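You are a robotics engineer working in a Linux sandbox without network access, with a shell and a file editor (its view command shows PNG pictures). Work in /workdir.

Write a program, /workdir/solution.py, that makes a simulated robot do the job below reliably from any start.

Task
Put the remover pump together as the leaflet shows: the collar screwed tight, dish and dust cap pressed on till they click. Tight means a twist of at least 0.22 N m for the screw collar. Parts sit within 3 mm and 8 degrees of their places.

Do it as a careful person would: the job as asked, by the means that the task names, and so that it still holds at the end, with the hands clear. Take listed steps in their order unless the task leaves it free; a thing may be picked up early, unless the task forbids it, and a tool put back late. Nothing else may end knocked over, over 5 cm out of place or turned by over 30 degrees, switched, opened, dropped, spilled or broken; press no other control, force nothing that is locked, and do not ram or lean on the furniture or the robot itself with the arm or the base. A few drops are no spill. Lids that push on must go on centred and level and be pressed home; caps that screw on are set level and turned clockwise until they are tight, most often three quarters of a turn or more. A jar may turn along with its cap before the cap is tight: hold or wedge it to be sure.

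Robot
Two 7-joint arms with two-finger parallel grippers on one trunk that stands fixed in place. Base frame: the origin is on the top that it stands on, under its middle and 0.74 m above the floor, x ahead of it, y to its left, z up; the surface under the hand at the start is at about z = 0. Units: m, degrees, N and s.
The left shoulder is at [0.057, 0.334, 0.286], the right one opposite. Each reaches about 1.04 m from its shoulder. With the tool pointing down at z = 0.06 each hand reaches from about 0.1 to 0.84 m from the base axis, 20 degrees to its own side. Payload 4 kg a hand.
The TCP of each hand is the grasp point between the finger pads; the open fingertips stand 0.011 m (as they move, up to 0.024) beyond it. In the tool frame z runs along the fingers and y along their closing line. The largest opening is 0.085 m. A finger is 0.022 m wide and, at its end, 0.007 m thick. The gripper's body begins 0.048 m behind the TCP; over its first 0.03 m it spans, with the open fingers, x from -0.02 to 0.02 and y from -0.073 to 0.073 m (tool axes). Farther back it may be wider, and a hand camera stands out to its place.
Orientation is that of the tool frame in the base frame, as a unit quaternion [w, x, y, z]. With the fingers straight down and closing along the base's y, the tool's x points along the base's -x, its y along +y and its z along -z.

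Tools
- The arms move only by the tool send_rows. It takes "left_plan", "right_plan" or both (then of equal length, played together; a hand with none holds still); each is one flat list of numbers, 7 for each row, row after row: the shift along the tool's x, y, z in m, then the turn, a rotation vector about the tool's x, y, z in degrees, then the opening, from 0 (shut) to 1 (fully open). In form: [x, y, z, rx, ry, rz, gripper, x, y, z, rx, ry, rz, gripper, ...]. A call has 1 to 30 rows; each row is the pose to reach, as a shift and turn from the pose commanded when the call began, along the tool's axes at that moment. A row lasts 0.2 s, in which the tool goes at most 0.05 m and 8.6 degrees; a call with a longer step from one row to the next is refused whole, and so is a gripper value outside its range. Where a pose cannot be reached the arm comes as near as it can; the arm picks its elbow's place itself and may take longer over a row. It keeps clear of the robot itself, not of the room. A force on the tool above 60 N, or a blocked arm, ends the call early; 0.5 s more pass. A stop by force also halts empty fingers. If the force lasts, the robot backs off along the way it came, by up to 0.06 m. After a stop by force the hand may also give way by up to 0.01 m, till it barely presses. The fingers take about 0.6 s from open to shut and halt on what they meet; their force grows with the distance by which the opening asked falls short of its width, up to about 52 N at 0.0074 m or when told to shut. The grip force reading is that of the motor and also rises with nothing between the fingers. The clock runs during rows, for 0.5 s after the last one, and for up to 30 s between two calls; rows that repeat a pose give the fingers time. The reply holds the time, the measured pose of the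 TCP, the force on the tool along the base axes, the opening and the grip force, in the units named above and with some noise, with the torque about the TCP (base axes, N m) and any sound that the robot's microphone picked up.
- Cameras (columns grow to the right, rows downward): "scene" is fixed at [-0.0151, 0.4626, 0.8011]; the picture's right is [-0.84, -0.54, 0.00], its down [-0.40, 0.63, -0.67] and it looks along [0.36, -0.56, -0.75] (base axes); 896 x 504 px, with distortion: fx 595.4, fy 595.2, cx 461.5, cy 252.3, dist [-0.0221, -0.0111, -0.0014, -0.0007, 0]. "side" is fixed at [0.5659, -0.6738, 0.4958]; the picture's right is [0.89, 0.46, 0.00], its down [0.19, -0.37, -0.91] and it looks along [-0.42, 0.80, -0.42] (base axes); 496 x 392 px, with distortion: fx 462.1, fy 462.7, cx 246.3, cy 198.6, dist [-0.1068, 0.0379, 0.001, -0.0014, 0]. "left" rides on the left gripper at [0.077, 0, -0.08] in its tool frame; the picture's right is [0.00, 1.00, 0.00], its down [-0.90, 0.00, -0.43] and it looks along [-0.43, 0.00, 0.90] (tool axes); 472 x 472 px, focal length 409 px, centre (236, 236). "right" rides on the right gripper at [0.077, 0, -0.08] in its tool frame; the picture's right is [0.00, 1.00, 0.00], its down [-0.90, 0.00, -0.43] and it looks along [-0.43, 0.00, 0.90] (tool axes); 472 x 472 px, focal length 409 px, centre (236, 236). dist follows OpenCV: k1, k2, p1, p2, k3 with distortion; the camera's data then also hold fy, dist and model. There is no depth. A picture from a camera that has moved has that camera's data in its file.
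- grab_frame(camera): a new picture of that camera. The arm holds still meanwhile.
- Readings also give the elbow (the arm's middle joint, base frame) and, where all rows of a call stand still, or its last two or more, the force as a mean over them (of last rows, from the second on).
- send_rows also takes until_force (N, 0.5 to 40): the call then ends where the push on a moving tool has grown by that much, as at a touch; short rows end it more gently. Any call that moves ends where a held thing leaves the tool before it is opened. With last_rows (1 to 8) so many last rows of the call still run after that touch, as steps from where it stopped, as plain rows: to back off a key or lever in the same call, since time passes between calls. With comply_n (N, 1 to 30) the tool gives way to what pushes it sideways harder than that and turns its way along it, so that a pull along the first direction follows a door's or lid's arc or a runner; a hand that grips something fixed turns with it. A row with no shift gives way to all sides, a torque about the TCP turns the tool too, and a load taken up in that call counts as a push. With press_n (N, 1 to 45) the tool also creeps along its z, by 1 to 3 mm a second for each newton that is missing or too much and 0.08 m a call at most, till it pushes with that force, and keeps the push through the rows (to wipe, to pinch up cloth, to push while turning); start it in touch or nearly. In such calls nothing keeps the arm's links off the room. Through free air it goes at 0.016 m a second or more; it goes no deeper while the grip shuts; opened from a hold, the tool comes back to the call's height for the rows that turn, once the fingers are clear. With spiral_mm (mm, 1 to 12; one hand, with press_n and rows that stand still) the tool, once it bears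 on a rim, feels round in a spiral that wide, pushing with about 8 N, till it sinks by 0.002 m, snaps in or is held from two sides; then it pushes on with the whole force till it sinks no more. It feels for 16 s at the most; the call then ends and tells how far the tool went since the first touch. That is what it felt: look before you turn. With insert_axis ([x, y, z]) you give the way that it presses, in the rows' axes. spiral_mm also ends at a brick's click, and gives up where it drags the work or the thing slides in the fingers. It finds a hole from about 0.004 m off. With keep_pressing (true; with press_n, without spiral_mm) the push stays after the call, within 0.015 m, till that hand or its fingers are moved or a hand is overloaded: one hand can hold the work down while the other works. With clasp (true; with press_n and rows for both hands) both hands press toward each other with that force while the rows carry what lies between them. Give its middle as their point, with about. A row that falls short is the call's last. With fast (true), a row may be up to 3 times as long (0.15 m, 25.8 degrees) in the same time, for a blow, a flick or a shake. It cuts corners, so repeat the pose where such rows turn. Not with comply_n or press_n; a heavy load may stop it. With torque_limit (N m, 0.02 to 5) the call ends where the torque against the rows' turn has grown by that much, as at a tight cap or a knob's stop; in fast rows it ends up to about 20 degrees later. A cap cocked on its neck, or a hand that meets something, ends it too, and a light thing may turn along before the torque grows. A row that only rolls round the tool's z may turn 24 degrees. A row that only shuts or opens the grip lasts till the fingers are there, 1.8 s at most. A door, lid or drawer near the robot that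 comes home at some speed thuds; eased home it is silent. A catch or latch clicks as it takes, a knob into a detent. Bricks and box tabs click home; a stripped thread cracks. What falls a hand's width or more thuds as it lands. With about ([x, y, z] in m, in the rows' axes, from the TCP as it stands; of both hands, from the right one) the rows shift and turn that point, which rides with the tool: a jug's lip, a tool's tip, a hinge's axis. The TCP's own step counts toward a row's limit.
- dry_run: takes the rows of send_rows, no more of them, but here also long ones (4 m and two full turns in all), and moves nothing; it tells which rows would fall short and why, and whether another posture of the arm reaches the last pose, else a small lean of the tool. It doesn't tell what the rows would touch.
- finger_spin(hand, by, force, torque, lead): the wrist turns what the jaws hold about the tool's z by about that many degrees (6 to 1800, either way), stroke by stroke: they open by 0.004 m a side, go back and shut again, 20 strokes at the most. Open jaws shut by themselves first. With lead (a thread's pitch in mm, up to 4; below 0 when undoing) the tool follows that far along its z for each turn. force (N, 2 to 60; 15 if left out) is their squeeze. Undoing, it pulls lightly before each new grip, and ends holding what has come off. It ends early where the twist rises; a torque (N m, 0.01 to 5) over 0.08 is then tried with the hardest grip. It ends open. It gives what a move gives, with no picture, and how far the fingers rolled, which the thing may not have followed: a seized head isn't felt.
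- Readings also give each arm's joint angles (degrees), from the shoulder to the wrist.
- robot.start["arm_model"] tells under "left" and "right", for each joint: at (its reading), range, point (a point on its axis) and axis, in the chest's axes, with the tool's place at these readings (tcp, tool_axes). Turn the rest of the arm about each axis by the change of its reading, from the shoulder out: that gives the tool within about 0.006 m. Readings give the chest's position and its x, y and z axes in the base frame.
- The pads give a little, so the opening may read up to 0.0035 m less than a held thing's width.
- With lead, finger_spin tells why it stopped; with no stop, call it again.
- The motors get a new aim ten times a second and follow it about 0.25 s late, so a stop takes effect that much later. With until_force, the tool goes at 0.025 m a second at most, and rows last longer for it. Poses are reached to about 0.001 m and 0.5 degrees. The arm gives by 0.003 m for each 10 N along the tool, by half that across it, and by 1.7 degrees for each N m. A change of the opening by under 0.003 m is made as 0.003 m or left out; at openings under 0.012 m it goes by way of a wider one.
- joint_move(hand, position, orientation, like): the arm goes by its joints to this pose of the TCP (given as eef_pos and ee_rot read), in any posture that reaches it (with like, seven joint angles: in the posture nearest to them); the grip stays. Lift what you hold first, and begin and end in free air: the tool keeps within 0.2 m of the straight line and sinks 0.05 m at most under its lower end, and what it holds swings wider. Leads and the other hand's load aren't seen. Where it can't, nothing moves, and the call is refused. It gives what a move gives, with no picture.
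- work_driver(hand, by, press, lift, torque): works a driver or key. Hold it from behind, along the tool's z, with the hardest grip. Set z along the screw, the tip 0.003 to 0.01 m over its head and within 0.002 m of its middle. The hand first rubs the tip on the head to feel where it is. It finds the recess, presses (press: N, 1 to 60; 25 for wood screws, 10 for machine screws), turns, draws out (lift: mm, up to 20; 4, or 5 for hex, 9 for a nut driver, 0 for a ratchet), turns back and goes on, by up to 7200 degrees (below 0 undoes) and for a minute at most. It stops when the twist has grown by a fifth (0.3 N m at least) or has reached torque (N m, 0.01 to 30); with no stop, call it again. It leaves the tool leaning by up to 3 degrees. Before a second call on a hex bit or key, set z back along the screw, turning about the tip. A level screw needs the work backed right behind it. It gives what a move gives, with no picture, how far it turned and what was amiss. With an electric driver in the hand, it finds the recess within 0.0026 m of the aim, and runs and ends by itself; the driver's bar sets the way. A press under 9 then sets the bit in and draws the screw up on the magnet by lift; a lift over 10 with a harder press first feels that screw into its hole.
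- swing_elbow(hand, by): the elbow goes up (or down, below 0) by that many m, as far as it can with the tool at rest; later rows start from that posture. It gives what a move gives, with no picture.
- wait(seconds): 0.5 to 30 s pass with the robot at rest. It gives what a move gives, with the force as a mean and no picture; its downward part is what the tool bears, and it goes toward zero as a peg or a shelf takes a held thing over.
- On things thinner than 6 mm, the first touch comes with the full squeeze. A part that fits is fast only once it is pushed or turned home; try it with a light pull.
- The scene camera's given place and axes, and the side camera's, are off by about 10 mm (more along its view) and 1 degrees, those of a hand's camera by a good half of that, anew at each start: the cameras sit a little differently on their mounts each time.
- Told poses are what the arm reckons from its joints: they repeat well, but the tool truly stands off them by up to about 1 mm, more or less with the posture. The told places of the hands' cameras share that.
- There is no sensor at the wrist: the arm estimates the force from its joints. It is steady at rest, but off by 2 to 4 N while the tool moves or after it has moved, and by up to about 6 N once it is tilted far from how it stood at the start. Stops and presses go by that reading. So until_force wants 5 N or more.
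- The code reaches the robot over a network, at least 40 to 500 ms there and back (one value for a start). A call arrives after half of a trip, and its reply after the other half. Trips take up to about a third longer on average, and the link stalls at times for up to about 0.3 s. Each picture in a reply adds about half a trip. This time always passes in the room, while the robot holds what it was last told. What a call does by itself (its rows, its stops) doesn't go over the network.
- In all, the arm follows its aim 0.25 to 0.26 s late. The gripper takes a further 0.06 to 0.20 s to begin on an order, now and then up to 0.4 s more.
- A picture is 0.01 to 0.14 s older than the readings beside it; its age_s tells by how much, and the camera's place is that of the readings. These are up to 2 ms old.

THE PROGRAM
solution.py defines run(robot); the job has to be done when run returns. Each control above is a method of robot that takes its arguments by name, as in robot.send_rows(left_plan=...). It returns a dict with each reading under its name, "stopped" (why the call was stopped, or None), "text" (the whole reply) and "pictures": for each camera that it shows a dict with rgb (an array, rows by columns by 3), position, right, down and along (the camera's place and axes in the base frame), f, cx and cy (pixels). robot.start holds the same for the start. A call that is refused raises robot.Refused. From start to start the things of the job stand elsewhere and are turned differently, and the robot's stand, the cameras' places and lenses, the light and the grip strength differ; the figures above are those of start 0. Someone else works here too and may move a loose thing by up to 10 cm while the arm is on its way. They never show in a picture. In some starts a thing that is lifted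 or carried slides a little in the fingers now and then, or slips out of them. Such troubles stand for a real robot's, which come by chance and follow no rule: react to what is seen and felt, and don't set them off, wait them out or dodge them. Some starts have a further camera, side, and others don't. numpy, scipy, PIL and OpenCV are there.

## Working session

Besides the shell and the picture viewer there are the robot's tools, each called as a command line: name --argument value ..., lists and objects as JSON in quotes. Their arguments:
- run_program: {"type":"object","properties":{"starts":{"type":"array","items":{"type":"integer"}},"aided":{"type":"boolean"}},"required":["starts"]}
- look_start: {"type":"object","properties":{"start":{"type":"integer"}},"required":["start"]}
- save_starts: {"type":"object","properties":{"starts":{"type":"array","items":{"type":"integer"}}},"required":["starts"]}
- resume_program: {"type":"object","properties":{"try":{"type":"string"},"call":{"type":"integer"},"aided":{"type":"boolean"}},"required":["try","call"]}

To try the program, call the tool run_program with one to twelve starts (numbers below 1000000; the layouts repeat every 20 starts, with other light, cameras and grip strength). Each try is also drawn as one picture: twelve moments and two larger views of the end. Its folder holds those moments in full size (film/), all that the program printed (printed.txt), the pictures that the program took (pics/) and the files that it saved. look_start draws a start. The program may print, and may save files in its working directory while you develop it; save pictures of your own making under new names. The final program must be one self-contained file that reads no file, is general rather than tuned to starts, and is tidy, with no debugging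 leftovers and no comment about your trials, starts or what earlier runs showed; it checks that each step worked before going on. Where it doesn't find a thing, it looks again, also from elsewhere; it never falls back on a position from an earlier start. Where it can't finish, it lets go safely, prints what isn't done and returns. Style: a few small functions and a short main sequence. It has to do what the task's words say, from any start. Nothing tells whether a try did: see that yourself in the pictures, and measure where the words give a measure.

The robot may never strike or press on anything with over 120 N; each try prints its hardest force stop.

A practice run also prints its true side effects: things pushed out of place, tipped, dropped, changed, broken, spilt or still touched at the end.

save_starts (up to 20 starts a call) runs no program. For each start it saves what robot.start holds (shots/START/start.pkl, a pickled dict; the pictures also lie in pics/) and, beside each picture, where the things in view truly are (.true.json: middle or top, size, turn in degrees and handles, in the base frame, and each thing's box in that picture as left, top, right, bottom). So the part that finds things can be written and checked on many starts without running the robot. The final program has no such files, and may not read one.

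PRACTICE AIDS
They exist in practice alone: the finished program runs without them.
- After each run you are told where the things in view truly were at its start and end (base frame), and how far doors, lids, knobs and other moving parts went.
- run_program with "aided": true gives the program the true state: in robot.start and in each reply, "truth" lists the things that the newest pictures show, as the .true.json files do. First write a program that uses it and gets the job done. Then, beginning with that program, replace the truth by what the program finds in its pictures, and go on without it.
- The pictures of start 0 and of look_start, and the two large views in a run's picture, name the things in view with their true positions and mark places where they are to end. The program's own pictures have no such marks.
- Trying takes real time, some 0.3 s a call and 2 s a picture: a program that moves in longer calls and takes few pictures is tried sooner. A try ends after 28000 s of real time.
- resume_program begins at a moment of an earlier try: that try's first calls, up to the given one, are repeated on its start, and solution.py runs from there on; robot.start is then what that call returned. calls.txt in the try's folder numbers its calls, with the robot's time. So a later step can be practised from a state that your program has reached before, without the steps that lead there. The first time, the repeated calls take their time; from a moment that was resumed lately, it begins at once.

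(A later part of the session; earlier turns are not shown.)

```bash
cd /workdir && cp solution.py keep/solution_078.py && cp -r src keep/src_078 && sed -n 1,420p solution.py
```

```text
"""Puts the remover pump together: seal, barrel, spring, plunger, screw collar, dish and dust cap.

Things are found and measured by fitting models of their edges to the hand cameras' pictures. Each part is taken
from above, handed over first if it lies on its side, lined up with the bottle by sight and lowered by feel.
"""
import contextlib
import itertools
from collections import namedtuple

import cv2
import numpy as np
from scipy.spatial import cKDTree
from scipy.spatial.transform import Rotation

MM = 0.001
X, Y, Z = np.eye(3)


class Mishap(Exception):
    """Something did not go as planned, and the step is worth another try."""


class Slip(Mishap):
    """A part has left the fingers."""


# ---------------------------------------------------------------- poses (4 x 4 matrices)

def unit(v):
    return np.asarray(v, float) / np.linalg.norm(v, axis=-1, keepdims=True)


def frame(place=(0, 0, 0), axes=np.eye(3)):
    pose = np.eye(4)
    pose[:3, :3], pose[:3, 3] = axes, place
    return pose


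def turn(vector):
    """The pose that turns by a rotation vector in degrees."""
    return frame(axes=Rotation.from_rotvec(vector, degrees=True).as_matrix())


def turn_of(pose):
    return Rotation.from_matrix(pose[:3, :3]).as_rotvec(degrees=True)


def inverse(pose):
    return frame(-pose[:3, 3] @ pose[:3, :3], pose[:3, :3].T)


def carry(pose, points):
    return np.asarray(points) @ pose[:3, :3].T + pose[:3, 3]


def angle(a, b):
    return np.degrees(np.arccos(np.clip(unit(a) @ unit(b), -1, 1)))


def bearing(v):
    return np.degrees(np.arctan2(v[1], v[0]))


def swing(a, b):
    """The shortest turn that takes direction a to direction b."""
    normal = np.cross(a, b)
    return turn(angle(a, b) * unit(normal if np.linalg.norm(normal) > 1e-9 else np.cross(a, [.6, .7, .1])))


def is_flat(pose):
    return abs(pose[2, 2]) > .99999


def upright(pose, place):
    """The pose at another place, with its z swung up by the shortest way."""
    return frame(place) @ swing(pose[:3, 2], Z) @ frame(axes=pose[:3, :3])


def downward(place, yaw=0, tilt=(0, 0, 0)):
    """A tool pose with the fingers pointing down, then turned by a yaw and tilted by a rotation vector."""
    return frame(place) @ turn(tilt) @ turn(Z * yaw) @ turn(Y * 180)


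# ---------------------------------------------------------------- shapes

def circle(radius, height, spacing):
    a = np.linspace(0, 2 * np.pi, max(8, int(2 * np.pi * radius / spacing)), endpoint=False)
    return np.c_[radius * np.cos(a), radius * np.sin(a), height + 0 * a]


class Round:
    """A turned thing, given by sections of (radius, height) corners in mm. Its origin is the middle of its foot."""

    def __init__(self, *sections):
        self.sections = [np.array(section, float) for section in sections]
        self.sides = [side for s in self.sections for side in zip(s * MM, np.roll(s, -1, 0) * MM)]
        self.radius, self.height = np.vstack(self.sections).max(0) * MM
        self.solid = np.zeros((560, 120), np.uint8)
        for section in self.sections:
            cv2.fillPoly(self.solid, [np.int32((section + (0, 2)) * 4)], 1)
        self.solid = cv2.erode(self.solid, np.ones((3, 3), np.uint8))
        self.skin = np.vstack([circle(*place, 4 * MM) for a, b in self.sides if a[0] + b[0] > 0
                               for place in np.linspace(a, b, 2 * int(np.linalg.norm(b - a) / .004) + 3)[1::2]])

    def hides(self, points, eye):
        ray = points + np.cumsum(np.linspace(.5, 3.5, 60))[:, None, None] * MM * unit(eye - points)
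        radius = np.minimum(np.hypot(ray[..., 0], ray[..., 1]) * 4000, 119)
        return self.solid[np.int32(np.clip(ray[..., 2] * 4000 + 8, 0, 559) + .5), np.int32(radius + .5)].any(0)

    def edges(self, eye, spacing):
        """Points and tangents of the rims and flanks that are seen from the eye."""
        far, towards = np.hypot(eye[0], eye[1]) + 1e-9, np.arctan2(eye[1], eye[0])
        points, tangents = [], []
        for (r0, h0), (r1, h1) in self.sides:
            if r0 > 0:
                points.append(circle(r0, h0, spacing))
                tangents.append(unit(np.cross(Z, points[-1])))
            count = int((h1 - h0) / spacing)
            cosine = (r0 + (r1 - r0) / (h1 - h0) * (eye[2] - h0)) / far if count > 0 else 1
            for a in (towards + np.arccos(cosine), towards - np.arccos(cosine)) if abs(cosine) < 1 else ():
                ends = np.array([[r * np.cos(a), r * np.sin(a), h] for r, h in ((r0, h0), (r1, h1))])
                points.append(np.linspace(*ends, 2 * count + 1)[1::2])
                tangents.append(np.tile(unit(ends[1] - ends[0]), (count, 1)))
        points, tangents = np.vstack(points), np.vstack(tangents)
        seen = ~self.hides(points, eye)
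        return points[seen], tangents[seen]


def behind(boxes, points, eye):
    """Which points are hidden from the eye by boxes (low and high corner)."""
    reach = (boxes[:, :, None] - eye) / (points - eye + 1e-9)
    return (np.maximum(reach.min(1).max(2), 0) < np.minimum(reach.max(1).min(2), 1)).any(0)


class Lines:
    """A thing that is known by some of its edges, given as polylines in mm, and by the boxes that block the view."""

    def __init__(self, *polylines, boxes=()):
        self.segments = [np.array(pair) * MM for line in polylines for pair in zip(line, line[1:])]
        self.boxes = np.reshape(boxes, (-1, 2, 3)) * MM

    def hides(self, points, eye):
        return behind(self.boxes, points, eye)

    def edges(self, eye, spacing):
        runs = [np.linspace(a, b, 2 * int(np.linalg.norm(b - a) / spacing / 2) + 3)[1::2] for a, b in self.segments]
        return np.vstack(runs), np.vstack([np.tile(unit(b - a), (len(run), 1)) for run, (a, b) in zip(runs, self.segments)])


def oblong(x, y, z, half_x, half_y):
    return [(x + i * half_x, y + j * half_y, z) for i, j in ((1, 1), (1, -1), (-1, -1), (-1, 1), (1, 1))]


def block(low, high, spacing):
    """Points that fill a box, given in mm."""
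    steps = [np.linspace(a, b, int(np.ceil((b - a) / spacing)) + 1) for a, b in zip(low, high)]
    return np.array(list(itertools.product(*steps))) * MM


def gripper_boxes(width):
    """The fingers, their links, the body and the camera as boxes (low and high corner) in the tool frame."""
    tip, pad = fingertip(width) / MM, width / 2 / MM
    finger = [[(-11, pad, tip - 38), (11, pad + 8, tip)], [(-11, pad + 6, tip - 45), (11, pad + 16, tip - 18)],
              [(-14, pad + 6, tip - 60), (14, pad + 31, tip - 34)], [(-20, min(pad, 12), -200), (20, pad + 31, tip - 42)]]
    body = [[(-20, -68, -200), (20, 68, -48)], [(-55, -48, -370), (48, 48, -72)], [(30, -25, -200), (100, 25, -64)]]
    return np.sort(np.vstack([finger, np.array(finger) * (1, -1, 1), body]), axis=1) * MM


def gripper_points(width, steps):
    low, high = gripper_boxes(width).transpose(1, 0, 2)
    shares = np.indices([steps + 1] * 3).reshape(3, 1, -1).T / steps
    return (low + shares * (high - low)).reshape(-1, 3)


def gaps(tool, width, points):
    """How far each of the gripper's boxes stays from the points; below zero where they reach into it."""
    boxes, local = np.float32(gripper_boxes(width))[..., None], np.float32(carry(inverse(tool), points).T).copy()
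    beyond = np.maximum(boxes[:, 0] - local, local - boxes[:, 1])
    return (np.linalg.norm(np.maximum(beyond, 0), axis=1) + np.minimum(beyond.max(1), 0)).min(1, initial=1)


def fingertip(width):
    """How far the fingertips stand beyond the TCP at an opening."""
    return np.sqrt(.057 ** 2 - (width / 2 - .0055) ** 2) - .0326


BOTTLE = Round([(0, 0), (26, 0), (27, 1.3), (27, 55.8), (18.2, 61), (19, 77.8), (12.2, 77.8), (12.2, 81), (10.8, 81),
                (10.8, 58), (0, 58)])
SEAL = Round([(13.6, 0), (18.4, 0), (18.4, 4), (13.6, 4)])
BARREL = Round([(0, 0), (2.4, 0), (2.5, 38.6), (10.3, 46), (10.3, 75), (18, 75), (18, 77.7), (10.3, 77.7), (10.2, 87.2),
                (8.5, 87.2), (7.7, 55), (0, 55)])
SPRING = Round([(5.3, 0), *((6.6, height) for height in np.linspace(0, 28, 9)), (5.3, 28)])
PLUNGER = Round([(0, 0), (7, .5), (7.1, 9.2), (3.9, 9.2), (3.9, 30), (2.8, 32), (0, 32)])
COLLAR = Round([(20, 0), (23.4, 0), (23.5, 20.8), (21.1, 21.1), (20.3, 30.8), (4.4, 30.8), (4.6, 28.5), (20, 28.5)])
DISH = Round([(0, 7), (5.2, 0), (19.5, 0), (19.5, 15), (18.1, 15), (0, 9)])
CAP = Round([(22, 0), (24, 0), (24, 38.2), (22.6, 40), (0, 40), (0, 38), (22, 38)])

# The work board with its holders and the seal's bar, about its middle; the leaflet, about the middle of its lower edge.
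BOARD = Lines(oblong(0, 0, 10, 86, 226), oblong(40, 94.6, 74, 15, 15.2), oblong(40, 174.7, 18, 14, 14),
              boxes=[((26, 80.6, 10), (54, 108.6, 73))])
BOARD_LEVELS = (((0, 0), (90, 230), 10), ((-40, 90), (7, 22), 18))
BOARD_SOLID = np.vstack([block((25, 79, 10), (55, 110, 74), 5), block((26, 161, 10), (54, 189, 18), 5),
                         Lines(oblong(0, 0, 5, 90, 230), oblong(-40, 90, 11, 7, 22)).edges(None, 4 * MM)[0]])
LEAFLET = Lines([(65, -210, 113), (0, -210, 0), (0, 210, 0), (65, 210, 113)],
                *([(3, y, 5), (65, y, 113)] for y in (-123, -41, 41, 123)))
LEAFLET_SOLID = carry(turn(Y * 30), block((0, -220, 0), (0, 220, 306), 8))


# ---------------------------------------------------------------- measuring in pictures

# How many pixels away an edge is sought, in each round of a fit.
FAR_OFF = (5, 4, 3, 2, 2, 1.5)
CLOSE_UP = (16, 8, 5, 3, 2, 2, 1.5)


def sample(image, pixels):
    return cv2.remap(image, np.float32(pixels), None, cv2.INTER_LINEAR, borderMode=cv2.BORDER_REPLICATE)


def doubled(directions):
    """Directions with their angle doubled, so that an edge reads the same from both of its sides."""
    x, y = directions[..., 0], directions[..., 1]
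    return np.stack([x * x - y * y, 2 * x * y], -1)


class View:
    """A hand camera's picture. The mount corrects the camera's told pose and is shared by all of its views."""

    def __init__(self, picture, mount, tool, width):
        self.lab = cv2.cvtColor(cv2.GaussianBlur(picture["rgb"].astype(np.float32) / 255, (0, 0), .6), cv2.COLOR_RGB2Lab)
        self.tint = self.lab - np.median(self.lab[self.lab[..., 0] >= np.percentile(self.lab[..., 0], 80)], 0)
        axes = Rotation.from_matrix(np.c_[picture["right"], picture["down"], picture["along"]]).as_matrix()
        self.told, self.mount, self.tool = frame(picture["position"], axes), mount, tool
        self.focal, self.centre = picture["f"], np.array([picture["cx"], picture["cy"]]) - .5
        self.fingers = gripper_boxes(width)[:8] + np.array([[-MM], [MM]]) / 2
        slopes = np.stack(np.gradient(self.lab, axis=(1, 0)), -1)
        energy = cv2.GaussianBlur((slopes ** 2).sum((2, 3)), (0, 0), .8)
        self.grain = cv2.GaussianBlur(doubled(slopes).sum(2), (0, 0), .8) / (energy[..., None] + 5)

    @property
    def pose(self):
        return self.told @ self.mount

    def project(self, points):
        local = carry(inverse(self.pose), points)
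        return local[..., :2] / np.maximum(local[..., 2:], MM) * self.focal + self.centre

    def shows(self, points):
        """Which points are inside the picture and not behind the fingers."""
        hidden = behind(self.fingers, carry(inverse(self.tool), points), carry(inverse(self.tool), self.pose[:3, 3]))
        return (np.abs(self.project(points) - self.centre) < self.centre - 4).all(1) & ~hidden

    def outline(self, shape, pose, others=()):
        """A thing's edges that neither it nor the others hide: places, pixels and normals in the picture."""
        eye = self.pose[:3, 3]
        points, tangents = shape.edges(carry(inverse(pose), eye), 2 * MM)
        points, ahead = carry(pose, points), carry(pose, points + tangents * 1e-4)
        seen = self.shows(points)
        for other, where in others:
            seen &= ~other.hides(carry(inverse(where), points), carry(inverse(where), eye))
        seen &= np.abs((unit(points - eye) * unit(ahead - points)).sum(1)) < .8
        pixels = self.project(points[seen])
        along = self.project(ahead[seen]) - pixels + 1e-12
        return points[seen], pixels, unit(along[:, ::-1] * (1, -1))

    def edge_match(self, pixels, normals):
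        return (sample(self.grain, pixels[None])[0] * doubled(normals)).sum(1)

    def nearest_edges(self, pixels, normals, reach):
        """How far along each normal the likeliest edge lies (pixels), and its strength from 0 to 1."""
        offsets = np.arange(-reach - 1.5, reach + 1.6, .5)
        grid, side = pixels[:, None] + offsets[:, None] * normals[:, None], normals[:, None, ::-1] * (1, -1)
        colours = sum(sample(self.lab, grid + k * side) for k in (-1, 0, 1)) / 3
        slope = np.linalg.norm(colours[:, 3:] - colours[:, :-3], axis=2)
        before, here, after, offsets = slope[:, :-2], slope[:, 1:-1], slope[:, 2:], offsets[1:-4] + .75
        strength = np.where((here >= before) & (here > after), here ** 2 / (here ** 2 + 16), 0)
        pick = np.arange(len(pixels)), (strength * np.exp(-(offsets / reach) ** 2)).argmax(1)
        fine = .25 * (after - before)[pick] / np.maximum((2 * here - before - after)[pick], 1e-6)
        return offsets[pick[1]] + np.clip(fine, -.25, .25), strength[pick]

    def best_shift(self, pixels, normals, reach):
        """Like nearest_edges, for the one shift in the picture that suits the whole outline best."""
        shifts = np.mgrid[-reach:reach + 1:2, -reach:reach + 1:2].reshape(2, -1).T
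        match = (sample(cv2.GaussianBlur(self.grain, (0, 0), 1.2), pixels + shifts[:, None]) * doubled(normals)).sum(2)
        best = (match.mean(1) * np.exp(-(shifts ** 2).sum(1) / reach ** 2 / 4)).argmax()
        return normals @ shifts[best], np.maximum(match[best], 0)

    def sensitivity(self, points, normals):
        """Pixels along each normal for each metre that its point moves."""
        local = carry(inverse(self.pose), points)
        rate = np.c_[normals, -(normals * local[:, :2]).sum(1) / local[:, 2]] * self.focal / local[:, 2:]
        return rate @ self.pose[:3, :3].T


def nudged(pose, step, pivot):
    """The pose after a small shift and a turn (radians) about a pivot."""
    return frame(pivot + step[:3]) @ turn(np.degrees(step[3:])) @ frame(-pivot) @ pose


def play(sideways, upward, tilt, yaw=1e-3):
    """How far a fit may move a thing, in mm and degrees."""
    return np.r_[np.array([sideways, sideways, upward]) * MM, np.radians([tilt, tilt, yaw])] + 1e-7


def fit(things, views, reaches=FAR_OFF, mount=None):
    """Move things (shape, pose, play), and a camera's mount if given, till their edges meet those that are seen."""
    size = 6 * len(things) + 6
    freedom = np.concatenate([thing[2] for thing in things] + [play(6, 6, 1, 1) if mount is not None else play(0, 0, 0, 0)])
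    placed, moved = [thing[:2] for thing in things], np.zeros(size)
    for reach in reaches:
        rows, misses, weights = [np.zeros((0, size))], [[]], [[]]
        for (k, (shape, pose)), view in itertools.product(enumerate(placed), views):
            points, pixels, normals = view.outline(shape, pose, placed[:k] + placed[k + 1:])
            if len(points) > 5:
                miss, strength = (view.best_shift if reach > 8 else view.nearest_edges)(pixels, normals, reach)
                rate, camera = view.sensitivity(points, normals), view.pose
                row = np.zeros((len(points), size))
                row[:, 6 * k:6 * k + 6] = np.c_[rate, np.cross(points - middle(shape, pose), rate)]
                row[:, -6:] = -np.c_[rate @ camera[:3, :3], np.cross(points - camera[:3, 3], rate) @ camera[:3, :3]]
                rows.append(row), misses.append(miss), weights.append(strength)
        rows, misses, weights, step = np.vstack(rows), np.concatenate(misses), np.concatenate(weights), np.zeros(size)
        for scale in (reach, reach / 2, reach / 3, reach / 4):
            trust = weights / (1 + ((misses - rows @ step) / scale) ** 2) ** 2 / 4
            step = np.linalg.solve(rows.T * trust @ rows + np.diag(freedom ** -2.),
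                                   rows.T * trust @ misses - moved / freedom ** 2)
        moved += step
        placed = [(shape, nudged(pose, step[6 * k:6 * k + 6], middle(shape, pose))) for k, (shape, pose) in enumerate(placed)]
        if mount is not None:
            mount[:] = mount @ nudged(np.eye(4), step[-6:], np.zeros(3))
    return [pose for _, pose in placed]


def middle(shape, pose):
    return carry(pose, Z * getattr(shape, "height", 0) / 2)


def reversed_pose(shape, pose):
    return pose @ frame(Z * shape.height) @ turn(Y * 180)


def matches(shape, pose, views, others=()):
    """For each point of a thing's outline, how well the picture has an edge there."""
    found = [np.zeros(20)]
    for view in views:
        _, pixels, normals = view.outline(shape, pose, others)
        if len(pixels):
            found.append(view.edge_match(pixels, normals))
    return np.concatenate(found)


def agreement(shape, pose, views, others=()):
    """How well a thing's edges are borne out by the pictures, from 0 to 1."""
    return matches(shape, pose, views, others).mean()


def colour_share(shape, pose, views, colour, others=()):
    """How much of a thing's surface has a colour, where nothing hides it."""
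    skin, found = carry(pose, shape.skin[::3]), [0]
    for view in views:
        seen = view.shows(skin)
        for other, where in ((shape, pose), *others):
            seen &= ~other.hides(carry(inverse(where), skin), carry(inverse(where), view.pose[:3, 3]))
        found += list(sample(np.float32(colour(view)), view.project(skin)[None])[0, seen])
    return np.mean(found)


def end_up(shape, pose, views, proof):
    """A pose that stands on either end: upside down if the edges that only the underside has agree better than proof."""
    down, up = sorted((pose, reversed_pose(shape, pose)), key=lambda way: way[2, 2])
    found = [0, 0, 0]
    for view in views:
        _, pixels, normals = view.outline(shape, down)
        own = cKDTree(view.outline(shape, up)[1]).query(pixels)[0] > 4
        if own.any():
            found += list(view.edge_match(pixels[own], normals[own]))
    return down if np.mean(found) > proof else up


def evidence(thing, other, views):
    """Above zero where the pictures are explained better by a thing together with another than by the other alone."""
    own, rest, alone = matches(*thing, views, [other]), matches(*other, views, [thing]), matches(*other, views)
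    return ((own - .3).sum() + (rest - .3).sum() - (alone - .3).sum()) / len(own)


# ---------------------------------------------------------------- searching the table

def plain(view):
    return np.ones(view.lab.shape[:2])


def green(view):
    return view.tint[..., 1] < -4.5


def pink(view):
    return view.tint[..., 1] > 15


def dark(view):
    return (view.tint[..., 0] < -1.4 * view.lab[..., 0]) & (np.hypot(view.lab[..., 1], view.lab[..., 2]) < 10)


def glinting(view):
    """Where light and dark alternate closely."""
    light, box = view.lab[..., 0], np.ones((5, 5))
    ripple = cv2.morphologyEx(light, cv2.MORPH_CLOSE, box) - cv2.morphologyEx(light, cv2.MORPH_OPEN, box)
    return cv2.GaussianBlur(ripple, (0, 0), 1.5) > .08 * (cv2.GaussianBlur(light, (0, 0), 8) + 20)


def blue(view):
    """Small blue patches."""
    mask = np.uint8(view.tint[..., 2] < -14)
    return mask > cv2.dilate(cv2.erode(mask, np.ones((21, 21))), np.ones((45, 45)))


class Chart:
    """The edges near a colour that several views from above agree on, as maps of the table at each height."""
    CELL, CORNER, SIZE, BORDER = 2 * MM, np.array([.07, -.5]), np.array([270, 500]), 130
    PLACES = CORNER + np.moveaxis(np.indices(SIZE), 0, -1) * CELL
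```

run_program --starts '[400,401,402,403,404,405,406,407,408,409]'

```text
start 400: the program ran to its end; ended at 538 s after 301 calls; force stops 0; side effects: none; picture: runs/078_start400/film.png
truly, at the start (base frame, m): neck seal middle [0.236, 0.081, 0.02], turned -83.0 degrees; pump barrel middle [0.25, 0.212, 0.019], turned 69.0 degrees; coil spring middle [0.274, -0.05, 0.024], turned 60.0 degrees; pump plunger middle [0.226, 0.16, 0.026], turned -83.0 degrees; screw collar middle [0.381, 0.103, 0.021], turned 92.0 degrees; pump dish middle [0.256, 0.0, 0.018], turned 13.0 degrees; dust cap middle [0.309, -0.107, 0.03], turned 167.0 degrees; remover pump leaflet middle [0.538, 0.005, 0.133], turned -82.0 degrees; pump bottle middle [0.326, 0.001, 0.051], turned -83.0 degrees; small work board middle [0.286, -0.004, 0.037], turned -83.0 degrees; wrapping paper pack middle [0.522, 0.458, 0.016], turned -80.0 degrees; ribbon reel middle [0.618, -0.286, 0.015], turned 7.0 degrees
truly, at the end (base frame, m): neck seal middle [0.325, 0.01, 0.09], turned -89.0 degrees; pump barrel middle [0.325, 0.01, 0.06], turned -175.0 degrees; coil spring middle [0.325, 0.009, 0.08], turned 48.0 degrees; pump plunger middle [0.325, 0.01, 0.11], turned -94.0 degrees; screw collar middle [0.325, 0.009, 0.092], turned 72.0 degrees; pump dish middle [0.325, 0.01, 0.125], turned 12.0 degrees; dust cap middle [0.325, 0.009, 0.117], turned 167.0 degrees; purple shorts middle [0.204, 0.539, 0.038], its own corners (two of the hem, then the upper outer ends) [[0.199, 0.493, 0.005], [0.328, 0.518, 0.005], [0.313, 0.621, 0.01], [0.163, 0.628, 0.006]], the middle of its top edge [0.277, 0.568, 0.005], 18% lying open; washing tub middle [0.224, 0.548, 0.043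], turned 7.0 degrees; hand towel middle [0.379, -0.893, 0.15], its own corners [[0.28, -1.124, 0.142], [0.288, -1.122, 0.148], [0.293, -1.124, 0.154], [0.284, -1.107, 0.16]], 26% lying open; wrapping paper pack middle [0.522, 0.458, 0.016], turned -80.0 degrees
The pump is assembled.

start 401: the program ran to its end; ended at 513 s after 278 calls; force stops 0; side effects: none; picture: runs/078_start401/film.png
truly, at the start (base frame, m): neck seal middle [0.243, 0.163, 0.02], turned -84.0 degrees; pump barrel middle [0.405, 0.122, 0.015], turned 47.0 degrees; coil spring middle [0.297, 0.127, 0.024], turned -141.0 degrees; pump plunger middle [0.27, 0.345, 0.016], turned 125.0 degrees; screw collar middle [0.412, -0.034, 0.02], turned -146.0 degrees; pump dish middle [0.259, -0.016, 0.018], turned -84.0 degrees; dust cap middle [0.328, -0.04, 0.03], turned -23.0 degrees; pump bottle middle [0.332, 0.082, 0.051], turned -84.0 degrees; remover pump leaflet middle [0.56, 0.106, 0.133], turned -84.0 degrees; small work board middle [0.292, 0.078, 0.037], turned -84.0 degrees; ribbon reel middle [0.619, -0.21, 0.015], turned 6.0 degrees
truly, at the end (base frame, m): neck seal middle [0.333, 0.087, 0.09], turned -97.0 degrees; pump barrel middle [0.333, 0.087, 0.06], turned -173.0 degrees; coil spring middle [0.332, 0.087, 0.08], turned 5.0 degrees; pump plunger middle [0.333, 0.088, 0.11], turned 116.0 degrees; screw collar middle [0.333, 0.087, 0.092], turned -164.0 degrees; pump dish middle [0.333, 0.088, 0.125], turned -84.0 degrees; dust cap middle [0.333, 0.087, 0.117], turned -23.0 degrees; hand towel middle [0.37, -0.814, 0.15], its own corners [[0.267, -1.042, 0.142], [0.275, -1.04, 0.148], [0.28, -1.043, 0.154], [0.271, -1.025, 0.16]], 26%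 lying open; purple shorts middle [0.219, 0.622, 0.038], its own corners (two of the hem, then the upper outer ends) [[0.214, 0.575, 0.005], [0.343, 0.598, 0.005], [0.33, 0.702, 0.01], [0.18, 0.712, 0.006]], the middle of its top edge [0.292, 0.65, 0.005], 18% lying open; washing tub middle [0.239, 0.63, 0.043], turned 6.0 degrees; wrapping paper pack middle [0.536, 0.535, 0.016], turned -81.0 degrees
The pump is assembled.

start 402: the program ran to its end; ended at 616 s after 311 calls; force stops 0; side effects: none; picture: runs/078_start402/film.png
truly, at the start (base frame, m): neck seal middle [0.277, 0.102, 0.02], turned -90.0 degrees; pump barrel middle [0.439, 0.015, 0.011], turned -146.0 degrees; coil spring middle [0.304, 0.158, 0.024], turned -167.0 degrees; pump plunger middle [0.299, 0.236, 0.026], turned -6.0 degrees; screw collar middle [0.433, 0.137, 0.015], turned -6.0 degrees; pump dish middle [0.276, -0.078, 0.018], turned -90.0 degrees; dust cap middle [0.333, -0.159, 0.03], turned 48.0 degrees; remover pump leaflet middle [0.579, 0.006, 0.133], turned -91.0 degrees; pump bottle middle [0.358, 0.012, 0.051], turned -90.0 degrees; small work board middle [0.318, 0.012, 0.037], turned -90.0 degrees; ribbon reel middle [0.615, -0.306, 0.015], turned 0.0 degrees; ribbon reel middle [0.576, -0.436, 0.015], turned 0.0 degrees
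truly, at the end (base frame, m): neck seal middle [0.362, 0.024, 0.09], turned -101.0 degrees; pump barrel middle [0.362, 0.022, 0.06], turned -169.0 degrees; coil spring middle [0.362, 0.023, 0.08], turned 177.0 degrees; pump plunger middle [0.362, 0.023, 0.11], turned -15.0 degrees; screw collar middle [0.362, 0.023, 0.092], turned -27.0 degrees; pump dish middle [0.362, 0.023, 0.125], turned -84.0 degrees; dust cap middle [0.362, 0.023, 0.117], turned 48.0 degrees; purple shorts middle [0.298, 0.561, 0.038], its own corners (two of the hem, then the upper outer ends) [[0.288, 0.515, 0.005], [0.418, 0.525, 0.005], [0.416, 0.629, 0.01], [0.267, 0.654, 0.006]], the middle of its top edge [0.374, 0.581, 0.005], 18% lying open; washing tub middle [0.319, 0.567, 0.043], turned 0.0 degrees; hand towel middle [0.309, -0.883, 0.15], its own corners [[0.184, -1.1, 0.142], [0.193, -1.099, 0.148], [0.197, -1.102, 0.154], [0.19, -1.084, 0.16]], 26% lying open
The pump is assembled.

start 403: the program ran to its end; ended at 513 s after 306 calls; force stops 0; side effects: none; picture: runs/078_start403/film.png
truly, at the start (base frame, m): neck seal middle [0.257, 0.152, 0.02], turned -84.0 degrees; pump barrel middle [0.402, -0.085, 0.021], turned 14.0 degrees; coil spring middle [0.277, 0.112, 0.024], turned 43.0 degrees; pump plunger middle [0.378, 0.326, 0.016], turned 50.0 degrees; screw collar middle [0.433, -0.017, 0.015], turned 54.0 degrees; pump dish middle [0.286, 0.007, 0.018], turned -111.0 degrees; dust cap middle [0.31, -0.064, 0.03], turned -70.0 degrees; remover pump leaflet middle [0.569, 0.071, 0.133], turned -83.0 degrees; pump bottle middle [0.346, 0.071, 0.051], turned -84.0 degrees; ribbon reel middle [0.634, -0.22, 0.015], turned 6.0 degrees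; small work board middle [0.306, 0.067, 0.037], turned -84.0 degrees; ribbon reel middle [0.608, -0.353, 0.015], turned 6.0 degrees
truly, at the end (base frame, m): neck seal middle [0.353, 0.071, 0.09], turned -96.0 degrees; pump barrel middle [0.353, 0.07, 0.06], turned -147.0 degrees; coil spring middle [0.353, 0.069, 0.08], turned 62.0 degrees; pump plunger middle [0.354, 0.07, 0.11], turned 49.0 degrees; screw collar middle [0.353, 0.07, 0.092], turned 38.0 degrees; pump dish middle [0.354, 0.07, 0.125], turned -110.0 degrees; dust cap middle [0.353, 0.07, 0.117], turned -70.0 degrees; hand towel middle [0.387, -0.824, 0.15], its own corners [[0.285, -1.053, 0.142], [0.294, -1.051, 0.148], [0.299, -1.054, 0.154], [0.289, -1.036, 0.16]], 26% lying open; purple shorts middle [0.231, 0.61, 0.038], its own corners (two of the hem, then the upper outer ends) [[0.226, 0.564, 0.005], [0.355, 0.587, 0.005], [0.341, 0.691, 0.01], [0.191, 0.7, 0.006]], the middle of its top edge [0.304, 0.639, 0.005], 18% lying open; washing tub middle [0.251, 0.619, 0.043], turned 6.0 degrees; wrapping paper pack middle [0.548, 0.525, 0.016], turned -81.0 degrees
The pump is assembled.

start 404: the program ran to its end; ended at 497 s after 296 calls; force stops 0; side effects: none; picture: runs/078_start404/film.png
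truly, at the start (base frame, m): neck seal middle [0.284, 0.041, 0.02], turned -92.0 degrees; pump barrel middle [0.377, -0.207, 0.021], turned -24.0 degrees; coil spring middle [0.431, -0.006, 0.014], turned -41.0 degrees; pump plunger middle [0.287, -0.168, 0.026], turned -94.0 degrees; screw collar middle [0.366, 0.085, 0.025], turned 101.0 degrees; pump dish middle [0.29, -0.041, 0.018], turned 64.0 degrees; dust cap middle [0.446, -0.097, 0.02], turned 161.0 degrees; remover pump leaflet middle [0.591, -0.058, 0.133], turned -92.0 degrees; ribbon reel middle [0.607, -0.379, 0.015], turned -2.0 degrees; pump bottle middle [0.361, -0.052, 0.051], turned -92.0 degrees; small work board middle [0.321, -0.05, 0.037], turned -92.0 degrees; ribbon reel middle [0.563, -0.508, 0.015], turned -2.0 degrees; wrapping paper pack middle [0.624, 0.371, 0.016], turned -89.0 degrees; purple shorts middle [0.322, 0.498, 0.038], its own corners (two of the hem, then the upper outer ends) [[0.31, 0.453, 0.005], [0.441, 0.459, 0.005], [0.442, 0.563, 0.01], [0.295, 0.593, 0.006]], the middle of its top edge [0.398, 0.517, 0.005], 18% lying open
truly, at the end (base frame, m): neck seal middle [0.365, -0.054, 0.09], turned -92.0 degrees; pump barrel middle [0.365, -0.054, 0.06], turned -126.0 degrees; coil spring middle [0.364, -0.054, 0.08], turned -44.0 degrees; pump plunger middle [0.365, -0.054, 0.11], turned -101.0 degrees; screw collar middle [0.366, -0.054, 0.092], turned 88.0 degrees; pump dish middle [0.365, -0.054, 0.125], turned 62.0 degrees; dust cap middle [0.366, -0.054, 0.117], turned 161.0 degrees; purple shorts middle [0.322, 0.498, 0.038], its own corners (two of the hem, then the upper outer ends) [[0.31, 0.453, 0.005], [0.441, 0.459, 0.005], [0.442, 0.563, 0.01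], [0.295, 0.593, 0.006]], the middle of its top edge [0.398, 0.517, 0.005], 18% lying open; washing tub middle [0.343, 0.504, 0.043], turned -2.0 degrees; hand towel middle [0.28, -0.944, 0.15], its own corners [[0.147, -1.157, 0.142], [0.155, -1.156, 0.148], [0.16, -1.159, 0.154], [0.153, -1.141, 0.16]], 26% lying open; ribbon reel middle [0.563, -0.508, 0.015], turned -2.0 degrees
The pump is assembled.

start 405: the program ran to its end; ended at 592 s after 300 calls; force stops 1, the hardest at 86 N; side effects: none; picture: runs/078_start405/film.png
truly, at the start (base frame, m): neck seal middle [0.202, 0.08, 0.02], turned -93.0 degrees; pump barrel middle [0.249, 0.175, 0.024], turned -105.0 degrees; coil spring middle [0.354, 0.07, 0.014], turned 99.0 degrees; pump plunger middle [0.325, 0.248, 0.016], turned 72.0 degrees; screw collar middle [0.217, -0.107, 0.025], turned 51.0 degrees; pump dish middle [0.186, -0.202, 0.018], turned -70.0 degrees; dust cap middle [0.259, -0.209, 0.03], turned 148.0 degrees; remover pump leaflet middle [0.494, 0.001, 0.133], turned -95.0 degrees; pump bottle middle [0.277, -0.015, 0.051], turned -93.0 degrees; ribbon reel middle [0.513, -0.349, 0.015], turned -3.0 degrees; ribbon reel middle [0.466, -0.476, 0.015], turned -3.0 degrees; small work board middle [0.237, -0.012, 0.037], turned -93.0 degrees
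truly, at the end (base frame, m): neck seal middle [0.283, -0.023, 0.09], turned -101.0 degrees; pump barrel middle [0.282, -0.023, 0.06], turned -170.0 degrees; coil spring middle [0.282, -0.023, 0.08], turned 67.0 degrees; pump plunger middle [0.282, -0.023, 0.11], turned 60.0 degrees; screw collar middle [0.283, -0.023, 0.092], turned 36.0 degrees; pump dish middle [0.282, -0.023, 0.125], turned -71.0 degrees; dust cap middle [0.283, -0.023, 0.117], turned 148.0 degrees; purple shorts middle [0.253, 0.536, 0.038], its own corners (two of the hem, then the upper outer ends) [[0.24, 0.492, 0.005], [0.371, 0.493, 0.005], [0.374, 0.598, 0.01], [0.228, 0.631, 0.006]], the middle of its top edge [0.329, 0.552, 0.005], 18% lying open; washing tub middle [0.274, 0.541, 0.043], turned -3.0 degrees; hand towel middle [0.171, -0.905, 0.15], its own corners [[0.033, -1.114, 0.142], [0.041, -1.113, 0.148], [0.046, -1.116, 0.154], [0.04, -1.098, 0.16]], 26% lying open; ribbon reel middle [0.466, -0.476, 0.015], turned -3.0 degrees
The pump is assembled.

start 406: the program ran to its end; ended at 559 s after 326 calls; force stops 0; side effects: none; picture: runs/078_start406/film.png
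truly, at the start (base frame, m): neck seal middle [0.214, 0.128, 0.02], turned -97.0 degrees; pump barrel middle [0.379, 0.064, 0.011], turned -111.0 degrees; coil spring middle [0.347, 0.029, 0.006], turned -97.0 degrees; pump plunger middle [0.24, 0.246, 0.026], turned 104.0 degrees; screw collar middle [0.375, 0.139, 0.015], turned -138.0 degrees; pump dish middle [0.19, -0.05, 0.018], turned -97.0 degrees; dust cap middle [0.215, -0.173, 0.03], turned -118.0 degrees; remover pump leaflet middle [0.51, 0.002, 0.133], turned -97.0 degrees; pump bottle middle [0.282, 0.029, 0.051], turned -97.0 degrees; ribbon reel middle [0.497, -0.319, 0.015], turned -7.0 degrees; wrapping paper pack middle [0.582, 0.426, 0.016], turned -94.0 degrees; small work board middle [0.243, 0.034, 0.037], turned -97.0 degrees; purple shorts middle [0.293, 0.581, 0.038], its own corners (two of the hem, then the upper outer ends) [[0.277, 0.537, 0.005], [0.408, 0.53, 0.005], [0.419, 0.634, 0.01], [0.275, 0.677, 0.006]], the middle of its top edge [0.371, 0.592, 0.005], 18% lying open; washing tub middle [0.315, 0.585, 0.043], turned -7.0 degrees
truly, at the end (base frame, m): neck seal middle [0.283, 0.031, 0.09], turned -107.0 degrees; pump barrel middle [0.283, 0.031, 0.06], turned -174.0 degrees; coil spring middle [0.282, 0.03, 0.08], turned -123.0 degrees; pump plunger middle [0.283, 0.031, 0.11], turned 79.0 degrees; screw collar middle [0.283, 0.032, 0.092], turned -154.0 degrees; pump dish middle [0.283, 0.031, 0.125], turned -100.0 degrees; dust cap middle [0.283, 0.032, 0.117], turned -118.0 degrees; purple shorts middle [0.293, 0.581, 0.038], its own corners (two of the hem, then the upper outer ends) [[0.277, 0.537, 0.005], [0.408, 0.53, 0.005], [0.419, 0.634, 0.01], [0.275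, 0.677, 0.006]], the middle of its top edge [0.371, 0.592, 0.005], 18% lying open; washing tub middle [0.315, 0.585, 0.043], turned -7.0 degrees; hand towel middle [0.12, -0.852, 0.15], its own corners [[-0.032, -1.052, 0.142], [-0.023, -1.052, 0.148], [-0.019, -1.055, 0.154], [-0.024, -1.036, 0.16]], 26% lying open
The pump is assembled.

start 407: the program ran to its end; ended at 509 s after 301 calls; force stops 0; side effects: none; picture: runs/078_start407/film.png
truly, at the start (base frame, m): neck seal middle [0.232, 0.141, 0.02], turned -89.0 degrees; pump barrel middle [0.394, 0.228, 0.015], turned 60.0 degrees; coil spring middle [0.356, 0.136, 0.024], turned -123.0 degrees; pump plunger middle [0.235, 0.079, 0.026], turned 78.0 degrees; screw collar middle [0.353, -0.029, 0.025], turned 39.0 degrees; pump dish middle [0.24, 0.025, 0.018], turned 29.0 degrees; dust cap middle [0.271, -0.163, 0.03], turned -104.0 degrees; remover pump leaflet middle [0.543, 0.055, 0.133], turned -89.0 degrees; pump bottle middle [0.313, 0.052, 0.051], turned -89.0 degrees; wrapping paper pack middle [0.558, 0.485, 0.016], turned -86.0 degrees; small work board middle [0.273, 0.051, 0.037], turned -89.0 degrees; ribbon reel middle [0.572, -0.265, 0.015], turned 1.0 degrees
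truly, at the end (base frame, m): neck seal middle [0.319, 0.05, 0.09], turned -95.0 degrees; pump barrel middle [0.319, 0.051, 0.06], turned -126.0 degrees; coil spring middle [0.32, 0.052, 0.08], turned -130.0 degrees; pump plunger middle [0.319, 0.051, 0.11], turned 72.0 degrees; screw collar middle [0.319, 0.051, 0.092], turned 20.0 degrees; pump dish middle [0.319, 0.051, 0.125], turned 32.0 degrees; dust cap middle [0.319, 0.051, 0.117], turned -108.0 degrees; hand towel middle [0.269, -0.843, 0.15], its own corners [[0.145, -1.062, 0.142], [0.154, -1.06, 0.148], [0.159, -1.063, 0.154], [0.151, -1.045, 0.16]], 26% lying open; purple shorts middle [0.251, 0.6, 0.038], its own corners (two of the hem, then the upper outer ends) [[0.241, 0.554, 0.005], [0.371, 0.565, 0.005], [0.368, 0.669, 0.01], [0.22, 0.693, 0.006]], the middle of its top edge [0.326, 0.621, 0.005], 18% lying open; washing tub middle [0.272, 0.606, 0.043], turned 1.0 degrees; wrapping paper pack middle [0.558, 0.485, 0.016], turned -86.0 degrees
The pump is assembled.

start 408: the program ran to its end; ended at 517 s after 291 calls; force stops 0; side effects: none; picture: runs/078_start408/film.png
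truly, at the start (base frame, m): neck seal middle [0.197, 0.15, 0.02], turned -96.0 degrees; pump barrel middle [0.278, 0.266, 0.02], turned -69.0 degrees; coil spring middle [0.281, 0.197, 0.024], turned 40.0 degrees; pump plunger middle [0.226, 0.315, 0.006], turned -174.0 degrees; screw collar middle [0.249, -0.015, 0.025], turned 171.0 degrees; pump dish middle [0.212, -0.195, 0.008], turned 2.0 degrees; dust cap middle [0.201, -0.082, 0.03], turned -118.0 degrees; remover pump leaflet middle [0.457, 0.016, 0.133], turned -99.0 degrees; wrapping paper pack middle [0.563, 0.452, 0.016], turned -93.0 degrees; pump bottle middle [0.267, 0.052, 0.051], turned -96.0 degrees; purple shorts middle [0.272, 0.603, 0.038], its own corners (two of the hem, then the upper outer ends) [[0.256, 0.56, 0.005], [0.387, 0.554, 0.005], [0.397, 0.658, 0.01], [0.252, 0.7, 0.006]], the middle of its top edge [0.349, 0.615, 0.005], 18% lying open; small work board middle [0.227, 0.056, 0.037], turned -96.0 degrees; washing tub middle [0.293, 0.608, 0.043], turned -6.0 degrees; ribbon reel middle [0.485, -0.294, 0.015], turned -6.0 degrees
truly, at the end (base frame, m): neck seal middle [0.271, 0.053, 0.09], turned -102.0 degrees; pump barrel middle [0.271, 0.053, 0.06], turned -21.0 degrees; coil spring middle [0.271, 0.054, 0.08], turned 35.0 degrees; pump plunger middle [0.271, 0.053, 0.11], turned 118.0 degrees; screw collar middle [0.271, 0.052, 0.092], turned 156.0 degrees; pump dish middle [0.271, 0.053, 0.125], turned 4.0 degrees; dust cap middle [0.271, 0.052, 0.117], turned -118.0 degrees; purple shorts middle [0.272, 0.603, 0.038], its own corners (two of the hem, then the upper outer ends) [[0.256, 0.56, 0.005], [0.387, 0.554, 0.005], [0.397, 0.658, 0.01], [0.252, 0.7, 0.006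]], the middle of its top edge [0.349, 0.615, 0.005], 18% lying open; washing tub middle [0.293, 0.608, 0.043], turned -6.0 degrees; hand towel middle [0.114, -0.831, 0.15], its own corners [[-0.035, -1.033, 0.142], [-0.026, -1.032, 0.148], [-0.022, -1.036, 0.154], [-0.027, -1.017, 0.16]], 26% lying open; ribbon reel middle [0.431, -0.419, 0.015], turned -6.0 degrees; wrapping paper pack middle [0.563, 0.452, 0.016], turned -93.0 degrees
truly, parts that move: pink box lid turns from 90 (shut) to 0 (open) degrees: 0 at the start, 0 to 0 on the way, 0 at the end
The pump is assembled.

start 409: the program ran to its end; ended at 633 s after 346 calls; force stops 0; side effects: none; picture: runs/078_start409/film.png
truly, at the start (base frame, m): neck seal middle [0.233, 0.039, 0.02], turned -89.0 degrees; pump barrel middle [0.343, 0.126, 0.021], turned 3.0 degrees; coil spring middle [0.401, -0.022, 0.014], turned -75.0 degrees; pump plunger middle [0.262, 0.211, 0.016], turned 55.0 degrees; screw collar middle [0.395, -0.164, 0.015], turned -141.0 degrees; pump dish middle [0.272, -0.296, 0.012], turned -110.0 degrees; dust cap middle [0.252, -0.18, 0.03], turned 146.0 degrees; pump bottle middle [0.314, -0.05, 0.051], turned -89.0 degrees; remover pump leaflet middle [0.544, -0.047, 0.133], turned -89.0 degrees; small work board middle [0.274, -0.05, 0.037], turned -89.0 degrees; ribbon reel middle [0.573, -0.367, 0.015], turned 1.0 degrees
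truly, at the end (base frame, m): neck seal middle [0.314, -0.043, 0.09], turned -93.0 degrees; pump barrel middle [0.313, -0.043, 0.06], turned 178.0 degrees; coil spring middle [0.313, -0.043, 0.08], turned -91.0 degrees; pump plunger middle [0.314, -0.043, 0.11], turned 41.0 degrees; screw collar middle [0.314, -0.044, 0.092], turned -157.0 degrees; pump dish middle [0.314, -0.043, 0.125], turned -114.0 degrees; dust cap middle [0.314, -0.044, 0.117], turned 147.0 degrees; washing tub middle [0.274, 0.505, 0.043], turned 1.0 degrees; hand towel middle [0.268, -0.945, 0.15], its own corners [[0.145, -1.163, 0.142], [0.153, -1.162, 0.148], [0.158, -1.165, 0.154], [0.15, -1.146, 0.16]], 26% lying open; ribbon reel middle [0.534, -0.498, 0.015], turned 1.0 degrees
Trouble with the cap: it is not where it was
Trouble with the cap: it slipped out of the fingers
The pump is assembled.
```

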